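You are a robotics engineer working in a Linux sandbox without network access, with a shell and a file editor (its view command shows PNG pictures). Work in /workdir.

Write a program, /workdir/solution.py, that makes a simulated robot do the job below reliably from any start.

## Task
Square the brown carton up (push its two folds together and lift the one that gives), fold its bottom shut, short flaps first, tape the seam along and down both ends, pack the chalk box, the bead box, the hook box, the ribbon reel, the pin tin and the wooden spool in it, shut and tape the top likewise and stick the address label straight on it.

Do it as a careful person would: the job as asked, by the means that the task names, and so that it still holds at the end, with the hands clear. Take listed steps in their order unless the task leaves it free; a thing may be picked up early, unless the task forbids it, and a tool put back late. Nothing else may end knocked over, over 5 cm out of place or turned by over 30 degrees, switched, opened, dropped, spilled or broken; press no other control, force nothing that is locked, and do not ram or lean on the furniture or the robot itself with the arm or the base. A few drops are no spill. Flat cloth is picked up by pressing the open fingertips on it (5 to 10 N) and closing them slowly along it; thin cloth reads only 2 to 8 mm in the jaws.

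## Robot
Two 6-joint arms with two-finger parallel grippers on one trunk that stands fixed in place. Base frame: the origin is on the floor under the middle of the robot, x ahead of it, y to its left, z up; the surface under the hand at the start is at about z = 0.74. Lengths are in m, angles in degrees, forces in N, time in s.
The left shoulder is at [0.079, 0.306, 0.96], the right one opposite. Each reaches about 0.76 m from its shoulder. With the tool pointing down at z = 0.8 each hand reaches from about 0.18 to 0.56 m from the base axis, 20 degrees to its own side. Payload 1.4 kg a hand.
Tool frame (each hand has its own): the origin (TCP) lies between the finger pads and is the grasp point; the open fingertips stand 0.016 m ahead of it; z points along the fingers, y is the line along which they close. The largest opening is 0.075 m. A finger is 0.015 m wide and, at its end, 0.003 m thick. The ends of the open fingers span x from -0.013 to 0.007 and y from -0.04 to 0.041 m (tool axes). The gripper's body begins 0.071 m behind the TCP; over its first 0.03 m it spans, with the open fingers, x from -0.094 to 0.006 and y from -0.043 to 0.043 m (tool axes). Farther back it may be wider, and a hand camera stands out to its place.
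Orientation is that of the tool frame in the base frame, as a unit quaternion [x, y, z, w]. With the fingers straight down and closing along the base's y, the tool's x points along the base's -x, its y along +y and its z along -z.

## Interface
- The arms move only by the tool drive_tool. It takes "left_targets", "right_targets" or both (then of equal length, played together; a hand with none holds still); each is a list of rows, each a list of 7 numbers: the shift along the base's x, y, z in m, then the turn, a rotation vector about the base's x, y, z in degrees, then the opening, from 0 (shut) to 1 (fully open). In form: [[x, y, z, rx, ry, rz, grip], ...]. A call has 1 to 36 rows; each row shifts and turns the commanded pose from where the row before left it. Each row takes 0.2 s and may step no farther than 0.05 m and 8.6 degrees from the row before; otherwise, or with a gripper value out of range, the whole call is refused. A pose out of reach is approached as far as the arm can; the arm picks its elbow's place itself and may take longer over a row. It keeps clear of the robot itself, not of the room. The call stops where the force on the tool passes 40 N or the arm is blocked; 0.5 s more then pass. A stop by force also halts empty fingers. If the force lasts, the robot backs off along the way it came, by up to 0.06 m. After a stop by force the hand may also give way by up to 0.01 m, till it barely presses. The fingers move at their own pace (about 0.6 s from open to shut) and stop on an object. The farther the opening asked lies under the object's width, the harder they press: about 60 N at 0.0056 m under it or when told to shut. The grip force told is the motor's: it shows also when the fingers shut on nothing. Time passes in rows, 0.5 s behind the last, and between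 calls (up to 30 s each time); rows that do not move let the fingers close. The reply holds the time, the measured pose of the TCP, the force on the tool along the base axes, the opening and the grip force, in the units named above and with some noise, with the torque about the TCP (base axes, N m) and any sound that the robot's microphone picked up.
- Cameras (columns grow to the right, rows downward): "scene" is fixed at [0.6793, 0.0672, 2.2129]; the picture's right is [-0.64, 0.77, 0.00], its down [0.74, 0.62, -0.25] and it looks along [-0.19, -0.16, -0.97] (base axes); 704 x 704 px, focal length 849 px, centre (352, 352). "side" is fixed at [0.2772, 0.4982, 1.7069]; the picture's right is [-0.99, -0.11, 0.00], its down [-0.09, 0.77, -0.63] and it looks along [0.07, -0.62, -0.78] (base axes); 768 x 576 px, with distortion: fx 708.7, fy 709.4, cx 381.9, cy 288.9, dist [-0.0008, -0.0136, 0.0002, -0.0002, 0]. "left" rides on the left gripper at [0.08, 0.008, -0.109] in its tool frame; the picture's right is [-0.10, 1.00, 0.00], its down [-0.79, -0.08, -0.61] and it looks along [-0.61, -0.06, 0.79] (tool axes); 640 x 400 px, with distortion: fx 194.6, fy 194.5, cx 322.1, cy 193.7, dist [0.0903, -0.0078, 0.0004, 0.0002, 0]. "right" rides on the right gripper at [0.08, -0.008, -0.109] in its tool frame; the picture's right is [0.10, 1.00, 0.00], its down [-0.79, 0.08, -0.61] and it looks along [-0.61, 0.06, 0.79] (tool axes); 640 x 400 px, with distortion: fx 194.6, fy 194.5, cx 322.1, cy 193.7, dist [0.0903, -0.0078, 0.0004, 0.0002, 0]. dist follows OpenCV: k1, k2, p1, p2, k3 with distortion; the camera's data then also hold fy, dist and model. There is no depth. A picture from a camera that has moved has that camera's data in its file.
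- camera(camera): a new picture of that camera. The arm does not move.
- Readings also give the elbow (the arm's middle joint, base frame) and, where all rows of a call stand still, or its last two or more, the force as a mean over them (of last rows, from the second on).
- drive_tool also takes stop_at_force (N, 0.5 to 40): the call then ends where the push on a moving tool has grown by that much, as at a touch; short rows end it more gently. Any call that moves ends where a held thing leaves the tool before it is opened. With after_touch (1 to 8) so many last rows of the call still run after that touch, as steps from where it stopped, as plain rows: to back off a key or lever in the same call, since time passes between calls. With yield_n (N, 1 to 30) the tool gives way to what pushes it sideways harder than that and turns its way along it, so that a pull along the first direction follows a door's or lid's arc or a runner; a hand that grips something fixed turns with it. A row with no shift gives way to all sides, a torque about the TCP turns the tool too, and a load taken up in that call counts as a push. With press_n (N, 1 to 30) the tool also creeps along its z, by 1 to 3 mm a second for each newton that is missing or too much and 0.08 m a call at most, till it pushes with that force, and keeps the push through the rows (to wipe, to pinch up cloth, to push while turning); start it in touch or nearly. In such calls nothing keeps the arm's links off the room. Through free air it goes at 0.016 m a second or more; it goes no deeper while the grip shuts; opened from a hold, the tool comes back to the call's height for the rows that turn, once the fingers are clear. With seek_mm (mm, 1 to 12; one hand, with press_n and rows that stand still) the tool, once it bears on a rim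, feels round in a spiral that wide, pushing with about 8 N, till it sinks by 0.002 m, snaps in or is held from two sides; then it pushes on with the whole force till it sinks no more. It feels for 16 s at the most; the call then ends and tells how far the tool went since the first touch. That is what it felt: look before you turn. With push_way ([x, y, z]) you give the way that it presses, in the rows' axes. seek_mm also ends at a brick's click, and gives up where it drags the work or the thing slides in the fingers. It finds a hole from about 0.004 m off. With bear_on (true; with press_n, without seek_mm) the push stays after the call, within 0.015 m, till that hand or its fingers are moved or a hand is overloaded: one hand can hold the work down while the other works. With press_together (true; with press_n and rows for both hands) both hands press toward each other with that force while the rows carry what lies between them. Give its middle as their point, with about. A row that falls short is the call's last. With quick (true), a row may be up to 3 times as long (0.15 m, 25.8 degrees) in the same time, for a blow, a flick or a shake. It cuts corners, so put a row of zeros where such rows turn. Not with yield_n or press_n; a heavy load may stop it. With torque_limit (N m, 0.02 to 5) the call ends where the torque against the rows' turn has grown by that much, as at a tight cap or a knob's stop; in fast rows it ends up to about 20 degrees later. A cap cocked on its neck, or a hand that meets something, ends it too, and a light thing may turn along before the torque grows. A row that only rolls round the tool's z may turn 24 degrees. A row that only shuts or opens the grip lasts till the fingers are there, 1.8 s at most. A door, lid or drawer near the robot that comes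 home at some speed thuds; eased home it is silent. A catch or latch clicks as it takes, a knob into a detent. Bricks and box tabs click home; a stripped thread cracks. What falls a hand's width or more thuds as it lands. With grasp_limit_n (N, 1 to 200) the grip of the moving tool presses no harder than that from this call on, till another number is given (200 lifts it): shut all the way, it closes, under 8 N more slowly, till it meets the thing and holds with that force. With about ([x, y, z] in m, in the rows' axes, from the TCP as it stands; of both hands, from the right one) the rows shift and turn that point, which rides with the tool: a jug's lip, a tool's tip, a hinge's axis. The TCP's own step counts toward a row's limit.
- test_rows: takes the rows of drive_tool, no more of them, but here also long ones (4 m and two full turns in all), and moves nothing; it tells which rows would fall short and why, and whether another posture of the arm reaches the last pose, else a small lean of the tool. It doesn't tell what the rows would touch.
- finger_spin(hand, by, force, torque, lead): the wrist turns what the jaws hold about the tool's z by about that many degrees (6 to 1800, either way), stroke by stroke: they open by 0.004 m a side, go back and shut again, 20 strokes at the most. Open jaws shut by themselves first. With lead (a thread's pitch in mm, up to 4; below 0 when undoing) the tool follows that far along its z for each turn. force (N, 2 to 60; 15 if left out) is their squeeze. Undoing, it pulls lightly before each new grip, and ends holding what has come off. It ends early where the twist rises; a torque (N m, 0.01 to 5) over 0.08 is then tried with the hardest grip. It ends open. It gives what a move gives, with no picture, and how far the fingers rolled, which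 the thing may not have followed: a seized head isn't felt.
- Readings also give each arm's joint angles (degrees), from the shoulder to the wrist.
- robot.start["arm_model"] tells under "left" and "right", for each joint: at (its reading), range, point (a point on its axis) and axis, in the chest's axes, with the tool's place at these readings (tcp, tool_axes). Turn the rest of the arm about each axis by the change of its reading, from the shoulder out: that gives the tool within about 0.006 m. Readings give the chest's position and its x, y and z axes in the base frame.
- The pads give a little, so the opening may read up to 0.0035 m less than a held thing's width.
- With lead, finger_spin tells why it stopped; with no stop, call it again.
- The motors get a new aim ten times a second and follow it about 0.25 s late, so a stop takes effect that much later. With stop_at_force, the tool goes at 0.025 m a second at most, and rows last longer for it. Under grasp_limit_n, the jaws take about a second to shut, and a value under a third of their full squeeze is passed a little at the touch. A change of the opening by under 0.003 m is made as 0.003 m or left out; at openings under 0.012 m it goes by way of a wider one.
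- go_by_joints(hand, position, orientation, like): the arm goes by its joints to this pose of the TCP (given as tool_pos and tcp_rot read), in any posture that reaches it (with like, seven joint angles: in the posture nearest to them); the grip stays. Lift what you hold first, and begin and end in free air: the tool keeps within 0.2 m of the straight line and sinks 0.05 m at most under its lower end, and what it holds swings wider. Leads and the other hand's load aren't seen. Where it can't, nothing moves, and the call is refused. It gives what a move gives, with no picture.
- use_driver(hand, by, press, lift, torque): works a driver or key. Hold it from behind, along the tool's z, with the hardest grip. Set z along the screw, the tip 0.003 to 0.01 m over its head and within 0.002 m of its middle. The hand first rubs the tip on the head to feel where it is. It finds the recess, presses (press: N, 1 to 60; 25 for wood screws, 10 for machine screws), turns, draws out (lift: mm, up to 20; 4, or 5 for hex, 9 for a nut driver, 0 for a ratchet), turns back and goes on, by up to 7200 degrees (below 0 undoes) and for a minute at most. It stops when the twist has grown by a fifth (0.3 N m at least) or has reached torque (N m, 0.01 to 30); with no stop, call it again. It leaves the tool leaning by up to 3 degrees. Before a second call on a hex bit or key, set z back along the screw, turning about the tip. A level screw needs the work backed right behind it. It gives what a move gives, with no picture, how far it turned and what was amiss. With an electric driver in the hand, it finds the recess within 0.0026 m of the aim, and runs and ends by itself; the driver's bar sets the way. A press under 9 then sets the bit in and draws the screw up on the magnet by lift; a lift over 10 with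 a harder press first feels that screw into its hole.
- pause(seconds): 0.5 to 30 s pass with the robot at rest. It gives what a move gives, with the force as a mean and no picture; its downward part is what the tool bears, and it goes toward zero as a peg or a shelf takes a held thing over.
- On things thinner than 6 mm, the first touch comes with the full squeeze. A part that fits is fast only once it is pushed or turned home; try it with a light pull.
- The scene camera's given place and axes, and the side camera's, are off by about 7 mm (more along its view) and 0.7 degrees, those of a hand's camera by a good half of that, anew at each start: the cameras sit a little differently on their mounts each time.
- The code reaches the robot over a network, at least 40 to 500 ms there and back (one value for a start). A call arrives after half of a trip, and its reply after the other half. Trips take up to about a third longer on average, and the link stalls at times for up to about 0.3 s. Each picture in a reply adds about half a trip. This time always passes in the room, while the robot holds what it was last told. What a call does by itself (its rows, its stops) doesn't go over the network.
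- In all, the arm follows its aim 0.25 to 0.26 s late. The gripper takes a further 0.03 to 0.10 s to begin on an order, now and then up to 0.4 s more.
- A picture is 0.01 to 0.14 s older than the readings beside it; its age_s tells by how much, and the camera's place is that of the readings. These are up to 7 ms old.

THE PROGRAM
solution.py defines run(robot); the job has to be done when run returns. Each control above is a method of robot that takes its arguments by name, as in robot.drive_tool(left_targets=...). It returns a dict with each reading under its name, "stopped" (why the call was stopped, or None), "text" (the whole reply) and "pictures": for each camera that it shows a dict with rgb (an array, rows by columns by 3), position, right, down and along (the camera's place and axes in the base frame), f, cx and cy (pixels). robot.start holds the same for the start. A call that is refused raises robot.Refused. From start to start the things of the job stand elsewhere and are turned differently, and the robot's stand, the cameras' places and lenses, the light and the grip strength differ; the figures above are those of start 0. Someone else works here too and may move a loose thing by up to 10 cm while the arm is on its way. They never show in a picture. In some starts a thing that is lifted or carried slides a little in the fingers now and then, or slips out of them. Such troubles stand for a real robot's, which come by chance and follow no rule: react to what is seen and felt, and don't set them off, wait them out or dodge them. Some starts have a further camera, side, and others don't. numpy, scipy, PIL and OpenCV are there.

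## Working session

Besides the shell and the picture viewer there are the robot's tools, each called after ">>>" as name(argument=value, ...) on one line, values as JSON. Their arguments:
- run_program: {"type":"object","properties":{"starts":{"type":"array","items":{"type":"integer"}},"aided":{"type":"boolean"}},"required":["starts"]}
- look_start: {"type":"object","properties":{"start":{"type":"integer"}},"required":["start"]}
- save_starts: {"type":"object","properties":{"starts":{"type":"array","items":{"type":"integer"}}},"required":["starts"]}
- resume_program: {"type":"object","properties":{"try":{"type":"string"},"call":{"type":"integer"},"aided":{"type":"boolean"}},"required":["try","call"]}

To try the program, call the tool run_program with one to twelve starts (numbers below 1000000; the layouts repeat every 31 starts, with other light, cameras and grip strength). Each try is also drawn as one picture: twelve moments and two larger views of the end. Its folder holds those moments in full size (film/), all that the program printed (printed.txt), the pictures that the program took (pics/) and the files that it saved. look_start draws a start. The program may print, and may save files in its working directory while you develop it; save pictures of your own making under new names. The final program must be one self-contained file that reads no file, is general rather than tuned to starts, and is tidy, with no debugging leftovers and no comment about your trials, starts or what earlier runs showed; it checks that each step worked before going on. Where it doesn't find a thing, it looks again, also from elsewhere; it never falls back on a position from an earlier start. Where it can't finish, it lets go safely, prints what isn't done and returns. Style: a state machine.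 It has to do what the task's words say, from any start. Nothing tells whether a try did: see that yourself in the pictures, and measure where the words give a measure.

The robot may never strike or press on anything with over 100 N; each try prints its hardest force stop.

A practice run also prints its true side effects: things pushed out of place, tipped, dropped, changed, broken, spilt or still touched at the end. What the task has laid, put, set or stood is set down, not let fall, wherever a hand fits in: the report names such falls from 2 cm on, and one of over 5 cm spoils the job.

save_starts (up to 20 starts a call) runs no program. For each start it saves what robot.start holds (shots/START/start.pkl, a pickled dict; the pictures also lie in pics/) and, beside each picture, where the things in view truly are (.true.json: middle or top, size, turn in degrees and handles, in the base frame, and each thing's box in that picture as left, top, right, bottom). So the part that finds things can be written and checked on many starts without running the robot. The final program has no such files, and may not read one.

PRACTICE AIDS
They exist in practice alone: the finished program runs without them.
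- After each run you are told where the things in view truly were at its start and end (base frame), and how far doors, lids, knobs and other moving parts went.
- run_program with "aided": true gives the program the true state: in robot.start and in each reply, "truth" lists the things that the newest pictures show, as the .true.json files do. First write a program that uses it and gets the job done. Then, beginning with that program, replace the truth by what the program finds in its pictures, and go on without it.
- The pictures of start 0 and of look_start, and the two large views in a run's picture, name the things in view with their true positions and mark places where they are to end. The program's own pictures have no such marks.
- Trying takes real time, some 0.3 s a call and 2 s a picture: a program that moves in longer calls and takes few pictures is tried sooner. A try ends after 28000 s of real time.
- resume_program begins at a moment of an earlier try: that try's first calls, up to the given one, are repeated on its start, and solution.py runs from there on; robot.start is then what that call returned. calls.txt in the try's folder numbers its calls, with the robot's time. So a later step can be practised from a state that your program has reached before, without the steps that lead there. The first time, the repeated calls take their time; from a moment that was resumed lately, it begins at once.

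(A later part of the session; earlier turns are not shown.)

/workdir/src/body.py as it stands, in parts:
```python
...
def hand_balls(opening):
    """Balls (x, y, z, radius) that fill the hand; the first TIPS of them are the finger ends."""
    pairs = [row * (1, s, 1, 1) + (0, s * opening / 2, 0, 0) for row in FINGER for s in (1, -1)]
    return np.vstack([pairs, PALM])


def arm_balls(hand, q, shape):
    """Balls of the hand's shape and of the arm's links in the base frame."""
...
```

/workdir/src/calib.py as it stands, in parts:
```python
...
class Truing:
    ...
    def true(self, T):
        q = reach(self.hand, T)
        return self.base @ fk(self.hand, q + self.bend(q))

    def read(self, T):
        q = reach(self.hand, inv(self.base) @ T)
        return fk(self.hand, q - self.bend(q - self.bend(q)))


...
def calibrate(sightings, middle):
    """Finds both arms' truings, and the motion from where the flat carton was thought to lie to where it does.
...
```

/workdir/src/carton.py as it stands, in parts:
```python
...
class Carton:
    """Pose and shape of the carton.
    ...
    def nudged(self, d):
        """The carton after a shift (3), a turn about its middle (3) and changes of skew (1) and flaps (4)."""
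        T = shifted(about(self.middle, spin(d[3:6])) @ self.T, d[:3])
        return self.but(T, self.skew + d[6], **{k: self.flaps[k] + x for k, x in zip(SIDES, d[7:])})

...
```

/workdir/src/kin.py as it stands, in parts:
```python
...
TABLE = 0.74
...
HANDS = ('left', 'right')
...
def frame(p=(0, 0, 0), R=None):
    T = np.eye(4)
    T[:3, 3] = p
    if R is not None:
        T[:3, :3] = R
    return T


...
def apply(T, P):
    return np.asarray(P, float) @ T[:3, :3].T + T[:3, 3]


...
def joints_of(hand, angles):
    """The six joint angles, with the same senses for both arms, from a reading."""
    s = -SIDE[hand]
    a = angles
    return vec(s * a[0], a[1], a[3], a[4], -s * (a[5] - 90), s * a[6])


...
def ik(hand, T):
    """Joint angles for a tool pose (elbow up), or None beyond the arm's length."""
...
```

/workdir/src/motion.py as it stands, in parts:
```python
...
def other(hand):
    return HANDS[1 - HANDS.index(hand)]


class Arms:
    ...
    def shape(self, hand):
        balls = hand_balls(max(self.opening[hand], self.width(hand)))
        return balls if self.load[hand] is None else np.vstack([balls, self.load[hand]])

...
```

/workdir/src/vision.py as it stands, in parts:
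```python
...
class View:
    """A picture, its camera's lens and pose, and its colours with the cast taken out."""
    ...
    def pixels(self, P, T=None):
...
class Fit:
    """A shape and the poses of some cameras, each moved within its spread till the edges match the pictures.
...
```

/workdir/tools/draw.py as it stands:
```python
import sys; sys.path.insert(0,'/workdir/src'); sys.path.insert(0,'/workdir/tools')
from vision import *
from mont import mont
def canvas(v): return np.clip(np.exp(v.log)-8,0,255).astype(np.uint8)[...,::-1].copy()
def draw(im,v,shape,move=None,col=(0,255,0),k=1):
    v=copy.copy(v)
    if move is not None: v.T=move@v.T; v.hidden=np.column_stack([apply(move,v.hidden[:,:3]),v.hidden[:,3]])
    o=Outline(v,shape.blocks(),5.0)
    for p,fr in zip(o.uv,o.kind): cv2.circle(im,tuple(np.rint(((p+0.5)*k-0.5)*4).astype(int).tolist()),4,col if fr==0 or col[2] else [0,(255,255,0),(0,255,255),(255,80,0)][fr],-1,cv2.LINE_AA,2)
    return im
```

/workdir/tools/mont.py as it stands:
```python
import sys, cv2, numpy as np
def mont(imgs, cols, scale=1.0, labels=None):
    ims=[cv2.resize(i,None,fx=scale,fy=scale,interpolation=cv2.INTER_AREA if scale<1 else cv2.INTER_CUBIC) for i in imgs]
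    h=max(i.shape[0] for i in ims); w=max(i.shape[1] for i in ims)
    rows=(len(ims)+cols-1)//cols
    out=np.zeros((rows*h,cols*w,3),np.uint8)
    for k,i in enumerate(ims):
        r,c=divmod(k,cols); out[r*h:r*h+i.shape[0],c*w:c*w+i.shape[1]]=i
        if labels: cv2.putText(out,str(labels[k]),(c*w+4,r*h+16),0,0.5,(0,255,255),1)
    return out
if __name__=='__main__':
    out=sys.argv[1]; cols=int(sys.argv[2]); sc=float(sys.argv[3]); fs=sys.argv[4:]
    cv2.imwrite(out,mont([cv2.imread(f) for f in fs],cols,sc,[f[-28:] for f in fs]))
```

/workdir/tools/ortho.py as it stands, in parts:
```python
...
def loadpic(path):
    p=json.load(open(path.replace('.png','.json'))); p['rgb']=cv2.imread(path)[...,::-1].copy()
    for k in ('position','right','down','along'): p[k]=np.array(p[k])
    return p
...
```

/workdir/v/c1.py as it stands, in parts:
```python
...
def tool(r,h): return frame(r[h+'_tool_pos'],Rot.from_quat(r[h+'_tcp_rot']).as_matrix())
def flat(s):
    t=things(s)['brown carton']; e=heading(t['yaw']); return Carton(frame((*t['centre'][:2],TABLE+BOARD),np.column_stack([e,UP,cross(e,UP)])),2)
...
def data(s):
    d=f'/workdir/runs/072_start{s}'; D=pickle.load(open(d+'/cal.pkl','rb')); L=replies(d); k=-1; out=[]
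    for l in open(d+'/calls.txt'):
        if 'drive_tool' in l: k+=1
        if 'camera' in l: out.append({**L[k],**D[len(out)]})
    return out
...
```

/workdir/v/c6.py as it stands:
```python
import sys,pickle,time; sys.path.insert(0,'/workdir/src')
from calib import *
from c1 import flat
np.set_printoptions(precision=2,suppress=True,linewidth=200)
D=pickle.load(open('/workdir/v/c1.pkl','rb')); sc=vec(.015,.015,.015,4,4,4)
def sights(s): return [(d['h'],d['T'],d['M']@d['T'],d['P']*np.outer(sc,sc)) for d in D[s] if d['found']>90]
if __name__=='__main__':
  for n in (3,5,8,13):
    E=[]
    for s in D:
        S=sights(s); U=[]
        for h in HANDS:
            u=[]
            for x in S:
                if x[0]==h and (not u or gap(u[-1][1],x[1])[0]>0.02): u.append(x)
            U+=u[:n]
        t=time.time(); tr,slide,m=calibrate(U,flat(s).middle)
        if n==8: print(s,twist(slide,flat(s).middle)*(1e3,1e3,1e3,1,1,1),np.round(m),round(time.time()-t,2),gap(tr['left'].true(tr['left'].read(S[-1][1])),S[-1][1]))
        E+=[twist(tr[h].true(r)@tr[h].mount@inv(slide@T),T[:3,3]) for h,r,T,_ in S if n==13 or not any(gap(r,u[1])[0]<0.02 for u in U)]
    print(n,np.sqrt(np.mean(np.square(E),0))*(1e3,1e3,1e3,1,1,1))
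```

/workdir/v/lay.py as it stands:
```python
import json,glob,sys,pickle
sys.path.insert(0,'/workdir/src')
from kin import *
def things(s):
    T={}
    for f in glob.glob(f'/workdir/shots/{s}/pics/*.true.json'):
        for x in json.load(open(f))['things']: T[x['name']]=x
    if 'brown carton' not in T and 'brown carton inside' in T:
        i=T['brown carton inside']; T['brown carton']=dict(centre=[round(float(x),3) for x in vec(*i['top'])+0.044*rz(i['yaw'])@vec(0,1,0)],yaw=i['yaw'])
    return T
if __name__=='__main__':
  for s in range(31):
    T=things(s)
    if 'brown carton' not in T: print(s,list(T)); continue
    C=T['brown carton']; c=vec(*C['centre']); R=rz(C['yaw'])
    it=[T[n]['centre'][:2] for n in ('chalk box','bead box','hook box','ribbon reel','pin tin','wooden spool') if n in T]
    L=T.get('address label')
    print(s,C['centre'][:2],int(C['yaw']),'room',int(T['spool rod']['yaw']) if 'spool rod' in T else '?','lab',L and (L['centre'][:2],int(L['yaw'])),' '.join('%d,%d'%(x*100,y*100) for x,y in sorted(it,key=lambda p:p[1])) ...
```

```bash
cd /workdir && grep -v '^(' runs/069*/printed.txt | cut -c1-150; cat runs/049*/printed.txt | cut -c1-150| tail -3; cat > v/c9.py <<'E'
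from c6 import *
from c1 import data,tool
from draw import *
from ortho import loadpic
import glob
tr,slide,m=calibrate(sights(16),flat(16).middle); R=data(16)
MOUNT={h:inv(tool(R[i],h))@View(R[i]['pictures'][h]).T for h,i in (('right',1),('left',2))}
v=View(R[0]['pictures']['scene']); v.spread=vec(.007,.007,.01,.7,.7,.7); SC=slide@Fit(flat(16),np.full(11,1e-6),[v]).moves[0]
def load(name):
    run,n=name.split('/'); f=glob.glob(f'/workdir/runs/{run}_*/pics/{n}_*.png')[0]; c=f[:-4].split('_')[-1]; v=View(loadpic(f))
    if c in HANDS:
        T=tr[c].true(v.T@inv(MOUNT[c])); v.T=T@tr[c].mount@MOUNT[c]; v.pivot=T[:3,3]; v.spread=vec(.003,.003,.003,.6,.6,.6); v.hidden=arm_balls(c,ik(c,T),hand_balls(0.02)[:-4])
    else: v.T=SC@v.T; v.pivot=vec(.45,-.2,.8); v.spread=vec(.002,.002,.002,.3,.3,.3)
    return v
def stand(x,y,yaw,skew=90,**fl): return Carton(frame((x,y,0.866),rz(yaw))@frame((0,BOARD/2,0)),skew,fl)
CASES=[('048/205',stand(.348,-.166,-67,87.4,L=82,R=92)),('048/215',stand(.348,-.166,-67,87.4,L=82,R=92)),('048/228',stand(.365,-.174,-62,90,F=37,L=85,R=92)),('048/240',stand(.4,-.168,-59,87.4,F=28,N=38,L=88,R=92)),
 ('054/292',stand(.408,-.196,-57,88,F=42,N=36,L=88,R=92)),('054/297',stand(.406,-.201,-57,88,F=65,N=67,L=88,R=92)),('054/303',stand(.412,-.208,-57,88,F=88,N=90,L=90,R=92)),('054/305',stand(.412,-.208,-57,88,F=88,N=90,L=90,R=92)),
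 ('069/443',stand(.403,-.254,-45,88,F=90,N=90,L=90,R=90)),('069/452',stand(.403,-.254,-45,88,F=90,N=90,L=90,R=90))][1:]
if __name__=='__main__':
  rng=np.random.default_rng(0); ims=[]
  sp=vec(.012,.012,.001,.5,.5,4,3,8,8,10,10)
  for name,C in CASES:
    v=load(name); E=[]; t=time.time()
    for k in range(8):
        G=C.nudged(rng.normal(size=11)*sp); F=Fit(G,sp,[v]); S=F.shape
        E.append([*(apply(inv(slide),S.middle)-C.middle)[:2]*1000,S.yaw-C.yaw,S.skew-C.skew,*[S.flaps[k]-C.flaps[k] for k in SIDES],F.support])
    E=np.array(E); print(name,'med',np.round(np.median(E,0),1),'maxdev',np.round(np.abs(E-np.median(E,0)).max(0),1),'sp',np.round(F.spread[[0,1,5,6,7,8,9,10]]*(1e3,1e3,1,1,1,1,1,1),1),round((time.time()-t)/8,2))
    im=draw(draw(canvas(v),v,G,col=(0,0,255)),v,S,F.moves[0]); ims.append(im if im.shape[0]==400 else cv2.resize(im[170:370,160:480],None,fx=2,fy=2))
  cv2.imwrite('/workdir/v/a.png',mont(ims,3,1))
E
cd v && python3 c9.py
```

```text
C [0.404, -0.255, 0.866] y-45.0 t90 | frontB 90.0 | rightB 91.4 | red tape gun [0.399, -0.43, 0.769] y44.0 t0
C [0.462, -0.166, 0.866] y-75.0 t90
left 46 ((-75, 30, -90),)
right 24 ((60, 30, 30),)
 l [ 0.454 -0.037  0.843] err [ -4   5 -10] F [-2.5, 5.7, -0.9] w 0.0
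 r [ 0.517 -0.279  0.856] err [ 18 -13   8] F [2.1, -6.7, 0.0] w 0.0
C [0.463, -0.168, 0.868] y-75.0 t90 | frontT 0.8 | leftB 89.7 | leftT -0.0 | leftW 90.4 | rightB 91.3 | rightT 0.0
C [0.472, -0.164, 0.901] y-76.0 t103 | frontT 0.8 | leftB 89.7 | leftT -0.0 | leftW 90.4 | rightB 91.3 | rightT 0.0
C [0.487, -0.16, 0.935] y-78.0 t123 | frontT 0.8 | leftB 89.7 | leftT -0.0 | leftW 90.4 | rightB 91.3 | rightT 0.0
C [0.533, -0.149, 0.915] y-76.0 t153 | frontB 90.0 | frontT 0.8 | leftB 89.7 | leftT -0.0 | leftW 90.4 | rightT 0.0
C [0.53, -0.15, 0.909] y-75.0 t158 | frontB 90.0 | frontT 0.8 | leftB 89.7 | leftT -0.0 | leftW 90.4 | rightT 0.0
C [0.521, -0.151, 0.902] y-73.0 t175 | frontB 90.0 | frontT 0.8 | leftB 89.7 | leftT -0.0 | leftW 90.4 | rightT 0.0
C [0.52, -0.152, 0.897] y-74.0 t179 | backB 87.8 | frontB 90.0 | frontT 0.8 | leftB 89.7 | leftT -0.0 | leftW 90.4 | rightT 0.0
C [0.522, -0.153, 0.895] y-74.0 t180 | backB 87.8 | frontB 90.0 | frontT 0.8 | leftB 89.7 | leftT -0.0 | leftW 90.4 | rightT 0.0
C [0.408, -0.196, 0.866] y-57.0 t90 | backB 42.4 | frontB 36.2 | leftB 88.4 | leftT 0.0 | leftW 92.1 | rightB 91.5
C [0.408, -0.196, 0.866] y-57.0 t90 | backB 42.4 | frontB 36.2 | leftB 88.4 | leftT 0.0 | leftW 92.1 | red tape gun [0.409, -0.399, 0.769] y59.0 t0
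C [0.408, -0.196, 0.866] y-57.0 t90 | backB 42.4 | frontB 36.2 | leftB 88.4 | leftT 0.0 | leftW 92.1 | red tape gun [0.41, -0.403, 0.838] y60.0 t2
048/215 med [ 0.1  2.4  0.5  0.2 -2.   1.3  1.1  0.1  0.7] maxdev [1.2 2.6 0.2 0.3 7.9 0.5 0.2 0.7 0. ] sp [3.1 3.1 0.6 0.4 4.3 1.3 0.6 1.2] 0.24
048/228 med [ 1.6 -3.8  0.2 -2.1 -0.6  1.4 -2.4 -0.6  0.8] maxdev [ 8.3  4.5  5.4  5.1 10.5  9.6  3.5  2.3  0.1] sp [3.4 3.3 0.9 0.8 2.7 8.  3.3 1.5] 0.19
048/240 med [ 2.4  1.   1.1 -1.1 -1.4 -3.6  1.5  2.8  0.7] maxdev [ 6.2  1.4  3.   2.  23.5 17.9  0.9  2.3  0. ] sp [3.3 3.8 0.9 1.1 5.6 8.  1.2 2.1] 0.18
054/292 med [-4.6  7.5 -0.3  3.3  2.5 -3.3 -3.7  1.3  0.8] maxdev [10.7 21.6  0.8 14.8 11.  12.8  3.5 18.9  0.1] sp [ 3.9  4.4  1.   3.   8.   8.   2.9 10. ] 0.18
054/297 med [-0.2  4.5  1.   0.5 -1.4 -5.5 -1.6  5.6  0.7] maxdev [ 8.7 13.4  1.2  8.  18.3 16.3  2.6 16.8  0.1] sp [ 4.2  4.7  0.8  3.   8.   8.   2.3 10. ] 0.18
054/303 med [ 1.3  6.3  0.1  0.3 -2.   3.  -2.3  1.6  0.7] maxdev [26.6 19.3  9.2  3.4  7.9 23.  27.1 21.   0.2] sp [4.2 5.1 0.9 2.6 8.  8.  2.4 1. ] 0.18
054/305 med [ -3.4   1.9   0.5   1.   -2.7  -2.   -1.3 -10.8   1. ] maxdev [ 1.3  2.1  0.5  1.4 13.2 13.  24.1 12.4  0.1] sp [2.2 2.4 0.6 0.8 8.  7.5 5.1 5.8] 0.16
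069/443 med [ 1.3 -6.7  1.1  0.   5.4 -2.9 -0.5  2.1  0.8] maxdev [ 6.4 29.9  5.5  4.4 22.3  9.3 18.2  6.8  0.3] sp [3.3 3.2 0.9 1.7 8.  1.6 1.1 9.3] 0.19
069/452 med [ -0.9   0.8   0.2   2.    3.5  -5.7  -5.4 -12.1   0.8] maxdev [ 0.8  1.4  1.2  1.7 13.3 15.7 30.1 12.4  0.1] sp [2.4 2.5 0.6 1.  7.8 7.1 8.9 8.9] 0.16
```

View /workdir/v/a.png

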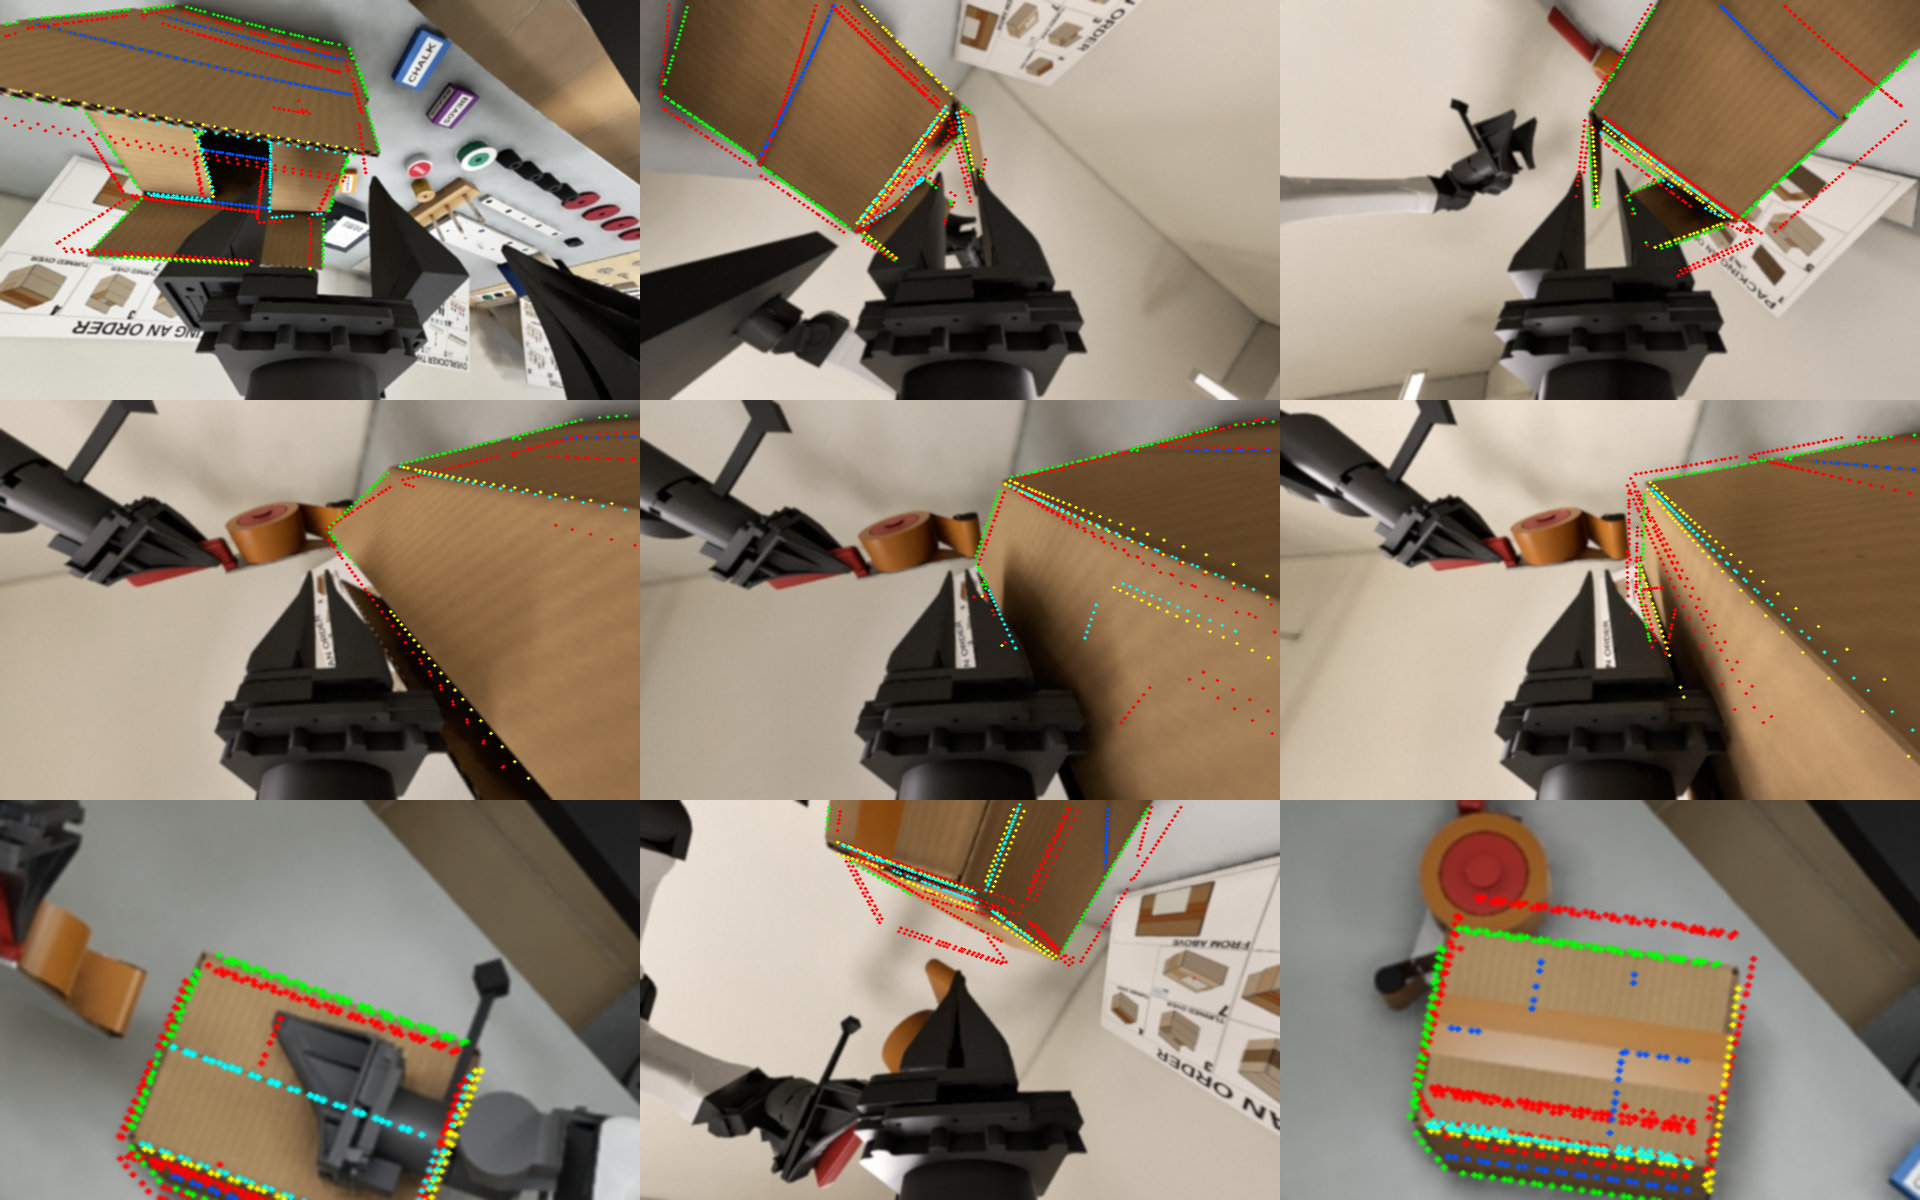

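```bash
cd /workdir && cat > v/r1.py <<'E'
import sys,pickle; sys.path.insert(0,'/workdir/tools')
from draw import *
from lay import things
import json,glob
names=set()
ims=[];lab=[]
for s in range(31):
    T=things(s); names|=set(T)
    st=pickle.load(open(f'/workdir/shots/{s}/start.pkl','rb')); v=View(st['pictures']['scene'])
    yaw=T['spool rod']['yaw']+90 if 'spool rod' in T else 0
    X,Y=np.meshgrid(np.arange(1.0,0.1,-0.003),np.arange(0.55,-0.85,-0.003),indexing='ij')
    uv=v.pixels(np.stack([X,Y,0*X+TABLE],-1)); im=v.read(canvas(v),uv)
    for p in ((0.46,-0.2),(0.12,0.3),(0.12,-0.3)): cv2.circle(im,(int((0.55-p[1])/0.003),int((1-p[0])/0.003)),4,(0,255,0),-1)
    ims.append(im); lab.append('%d %d'%(s,yaw))
cv2.imwrite('/workdir/v/a.png',mont([ims[i] for i in (0,1,2,5,7,8,9,10,11,12,13,15,17,18,19,20,25,27,28,30)],4,1,[lab[i] for i in (0,1,2,5,7,8,9,10,11,12,13,15,17,18,19,20,25,27,28,30)]))
print([n for n in names if 'carton' not in n])
for s in range(31):
    T=things(s)
    for n in T:
        if n in names and 'carton' not in n: names.discard(n); print(n,{k:v for k,v in T[n].items() if k not in('name','box','box_px')})
E
cd v; python3 r1.py | cut -c1-230
```

```text
['address label', 'felt pad', 'hook box', 'label feeder', 'bead box', 'ribbon reel', 'cone holder', 'wooden spool', 'chalk box', 'rod block', 'spool rod', 'pin tin', 'thread guide bar']
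chalk box {'centre': [0.294, -0.007, 0.752], 'size': [0.056, 0.044, 0.024], 'yaw': 137.0, 'tilt': 0, 'foot_top_z': [0.74, 0.764]}
bead box {'centre': [0.376, -0.071, 0.757], 'size': [0.05, 0.036, 0.034], 'yaw': 95.0, 'tilt': 0, 'foot_top_z': [0.74, 0.774]}
hook box {'centre': [0.298, 0.081, 0.75], 'size': [0.058, 0.038, 0.02], 'yaw': -151.0, 'tilt': 0, 'foot_top_z': [0.74, 0.76]}
ribbon reel {'centre': [0.388, 0.104, 0.754], 'size': [0.052, 0.052, 0.028], 'yaw': 149.0, 'tilt': 0, 'foot_top_z': [0.74, 0.768]}
pin tin {'centre': [0.472, 0.024, 0.753], 'size': [0.046, 0.046, 0.026], 'yaw': 16.0, 'tilt': 0, 'foot_top_z': [0.74, 0.766]}
wooden spool {'centre': [0.301, -0.103, 0.76], 'size': [0.036, 0.036, 0.041], 'yaw': 169.0, 'tilt': 0, 'foot_top_z': [0.74, 0.781]}
address label {'centre': [0.65, -0.001, 0.815], 'size': [0.076, 0.114, 0.0], 'yaw': -119.0, 'tilt': 0, 'foot_top_z': [0.814, 0.816]}
cone holder {'centre': [0.334, 0.256, 0.757], 'size': [0.029, 0.027, 0.034], 'yaw': -97.0, 'tilt': 0, 'foot_top_z': [0.74, 0.774]}
felt pad {'centre': [0.357, 0.451, 0.744], 'size': [0.052, 0.049, 0.008], 'yaw': -97.0, 'tilt': 0, 'foot_top_z': [0.74, 0.748]}
spool rod {'centre': [0.481, 0.311, 0.794], 'size': [0.008, 0.008, 0.098], 'yaw': -85.0, 'tilt': 0, 'foot_top_z': [0.745, 0.843]}
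label feeder {'centre': [0.533, 0.117, 0.777], 'size': [0.12, 0.118, 0.075], 'yaw': -94.0, 'tilt': 0, 'foot_top_z': [0.74, 0.815]}
thread guide bar {'centre': [0.409, 0.449, 0.746], 'size': [0.28, 0.022, 0.012], 'yaw': -89.0, 'tilt': 0, 'foot_top_z': [0.74, 0.752]}
rod block {'centre': [0.51, 0.335, 0.754], 'size': [0.05, 0.23, 0.028], 'yaw': -90.0, 'tilt': 0, 'foot_top_z': [0.74, 0.768]}
```

View /workdir/v/a.png

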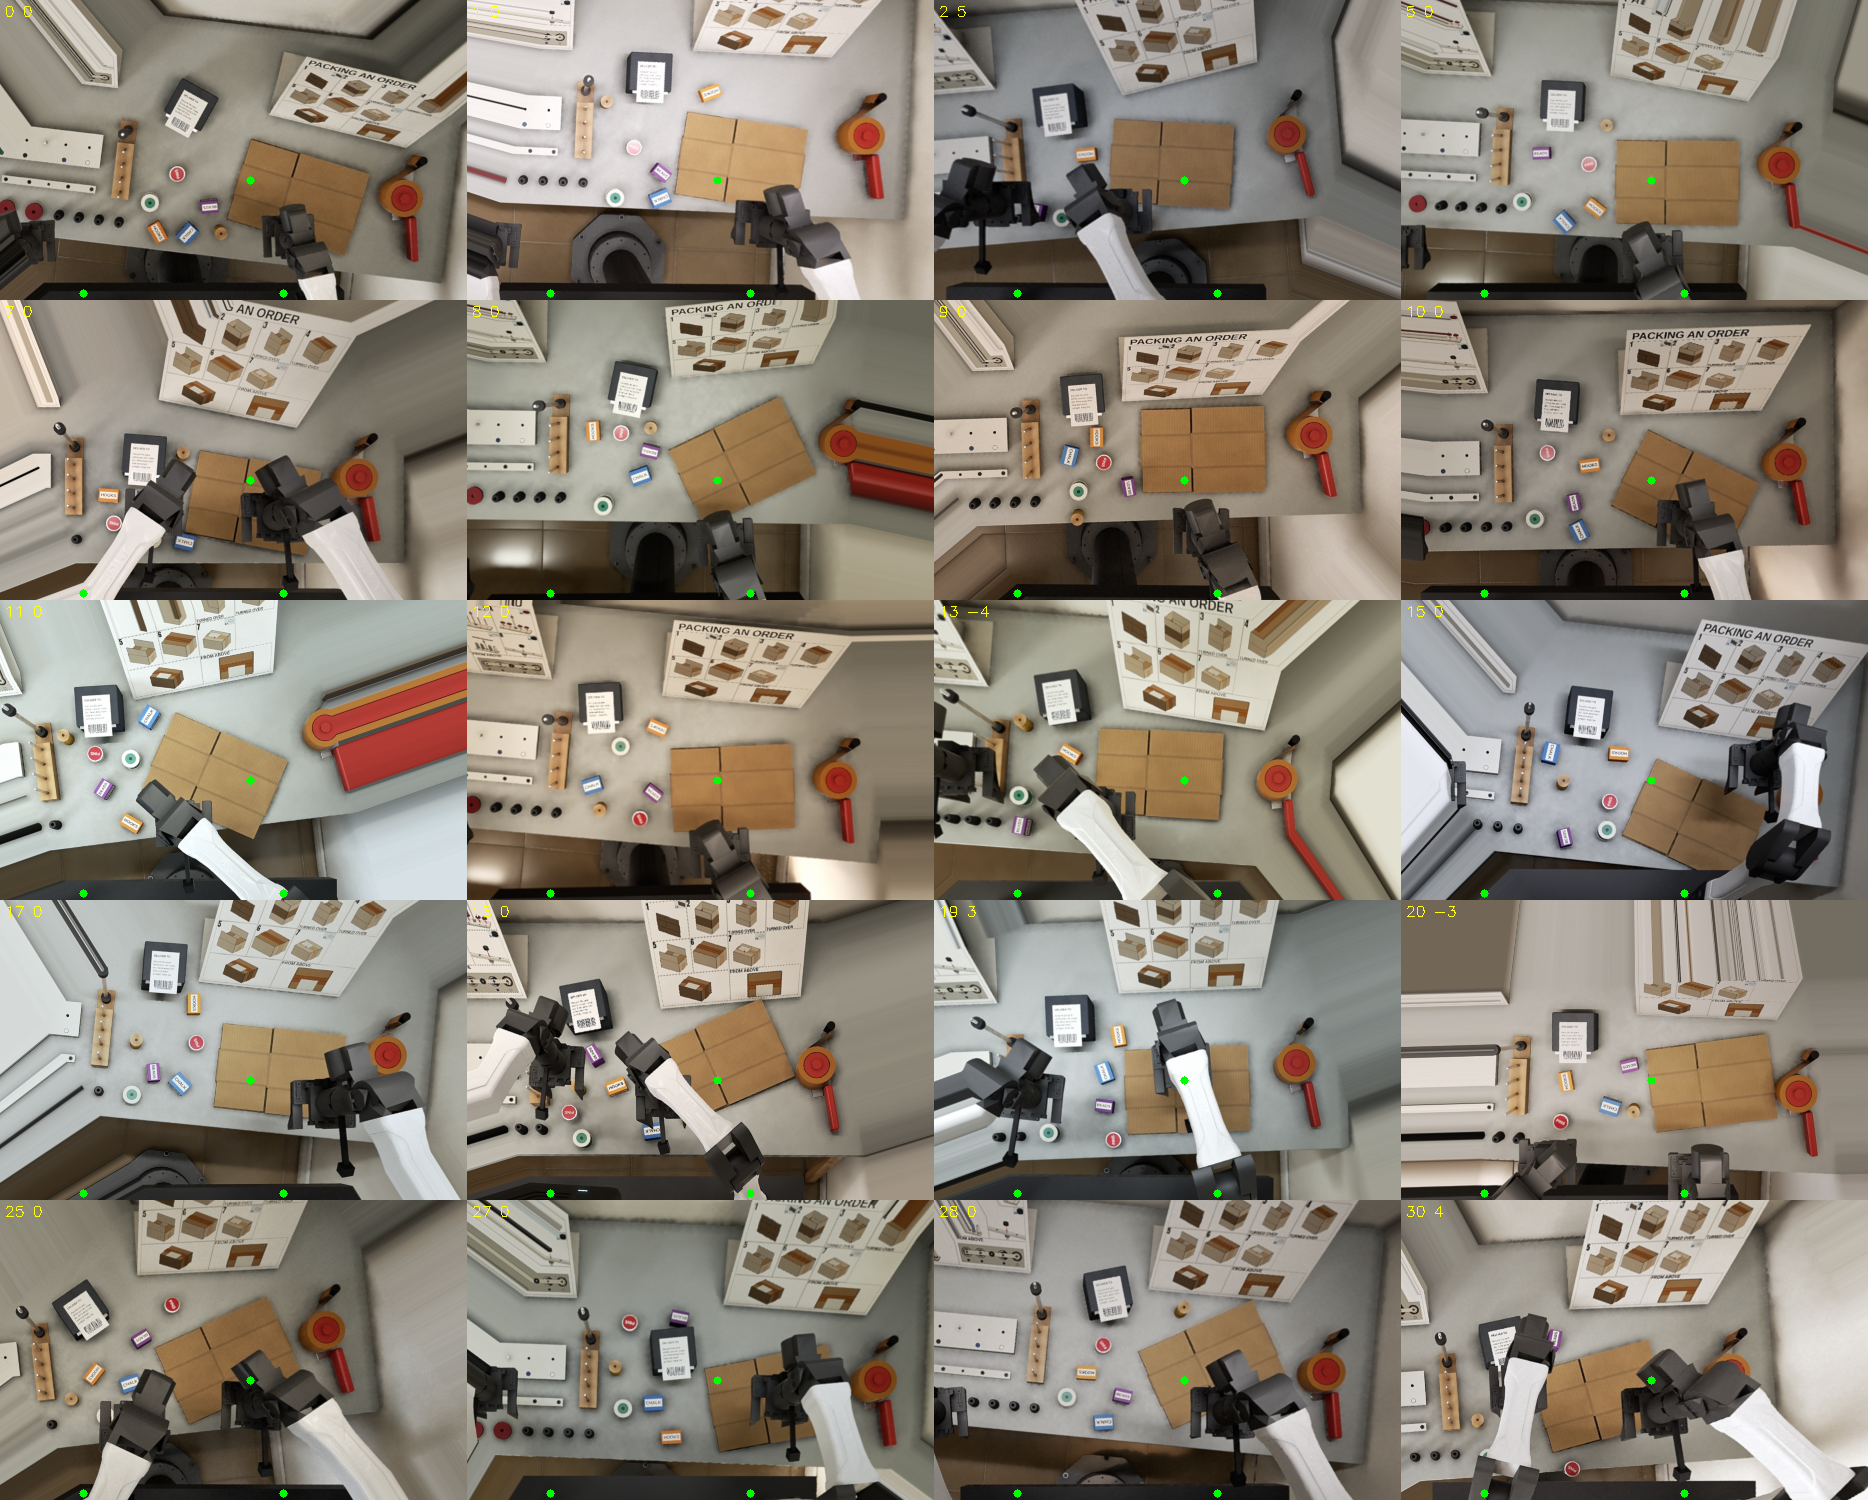

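```bash
cd /workdir
cat > v/f1.py <<'E'
import sys,pickle; sys.path.insert(0,'/workdir/src')
from kin import *
np.set_printoptions(precision=2,suppress=True,linewidth=200)
for s in (16,3,21,8):
    f=open(f'/workdir/runs/072_start{s}/log.pkl','rb'); L=[]
    try:
        while 1: L.append(pickle.load(f))
    except EOFError: pass
    for h in HANDS:
        Q=[(ik(h,c[h]),joints_of(h,r[h+'_joint angles'])) for r,c in L if h in c]
        d=np.array([b[0]-a[0] for a,b in zip(Q,Q[1:])]); e=np.array([b[1]-b[0] for b in Q[1:]])
        o=[]
        for j in range(6):
            p,n=e[d[:,j]>3,j],e[d[:,j]<-3,j]; o.append([(np.median(n)-np.median(p))/2,(np.median(n)+np.median(p))/2,np.median(np.abs(np.r_[p-np.median(p),n-np.median(n)]))])
        o=np.array(o); print(s,h,'lag',o[:,0],'bias',o[:,1],'mad',o[:,2])
        if s==16 and h=='right':
            for a,b in list(zip(d,e))[1:9]: print('    ',a,b)
E
python3 v/f1.py
```

```text
16 left lag [ 0.01  0.11 -0.1   0.01  0.27  0.37] bias [ 0.07 -0.01 -0.22  0.09  0.02 -0.12] mad [0.08 0.16 0.18 0.4  0.09 0.14]
16 right lag [0.06 0.14 0.29 0.42 0.3  0.38] bias [-0.05 -0.04  0.09  0.07  0.07  0.09] mad [0.03 0.09 0.2  0.15 0.07 0.16]
     [ 49.09 -19.89  57.44 -79.13 -29.19 130.57] [-0.14  0.24 -0.4   0.81  0.34 -0.36]
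     [  2.08  65.92 -89.43  76.31   5.9    1.12] [-0.12 -0.67  1.13 -1.   -0.06 -0.17]
     [1.5 1.5 1.5 5.  5.  5. ] [-0.02 -0.37  0.73 -0.5  -0.16 -0.07]
     [-1.5 -1.5 -1.5 -5.  -5.  -5. ] [0.28 0.03 0.13 0.4  0.24 0.63]
     [-1.5 -1.5 -1.5 -5.  -5.  -5. ] [0.18 0.13 0.03 0.1  0.44 0.53]
     [1.5 1.5 1.5 5.  5.  5. ] [ 0.08 -0.17  0.03 -0.1  -0.26  0.03]
     [-40.08 -77.07  72.04 -27.12  47.25 -38.95] [ 0.06  0.19 -0.21  0.62 -0.4   0.48]
     [ 13.75  47.75 -58.18  41.4   -1.9   -7.42] [-0.09 -0.66  0.48 -0.28  0.4   0.3 ]
3 left lag [ 0.14 -0.02 -0.22  0.24  0.37  0.18] bias [ 0.08  0.11 -0.28  0.06 -0.11  0.08] mad [0.09 0.19 0.37 0.19 0.15 0.2 ]
3 right lag [-0.09  0.05  0.21  0.22  0.35  0.2 ] bias [ 0.04 -0.08  0.26 -0.02  0.01  0.14] mad [0.07 0.18 0.24 0.27 0.08 0.19]
21 left lag [ 0.01  0.05 -0.01  0.1   0.26  0.21] bias [ 0.06 -0.02  0.01  0.05 -0.12  0.1 ] mad [0.12 0.13 0.31 0.21 0.2  0.19]
21 right lag [-0.05  0.29  0.24  0.16  0.35  0.17] bias [ 0.17  0.03  0.2  -0.12 -0.07  0.09] mad [0.21 0.24 0.32 0.22 0.14 0.23]
8 left lag [0.06 0.26 0.12 0.38 0.37 0.34] bias [-0.04 -0.09  0.02  0.04  0.07  0.1 ] mad [0.03 0.12 0.13 0.08 0.12 0.12]
8 right lag [0.04 0.17 0.18 0.34 0.39 0.21] bias [-0.05  0.13  0.04 -0.03  0.08 -0.07] mad [0.04 0.12 0.12 0.16 0.09 0.06]
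```

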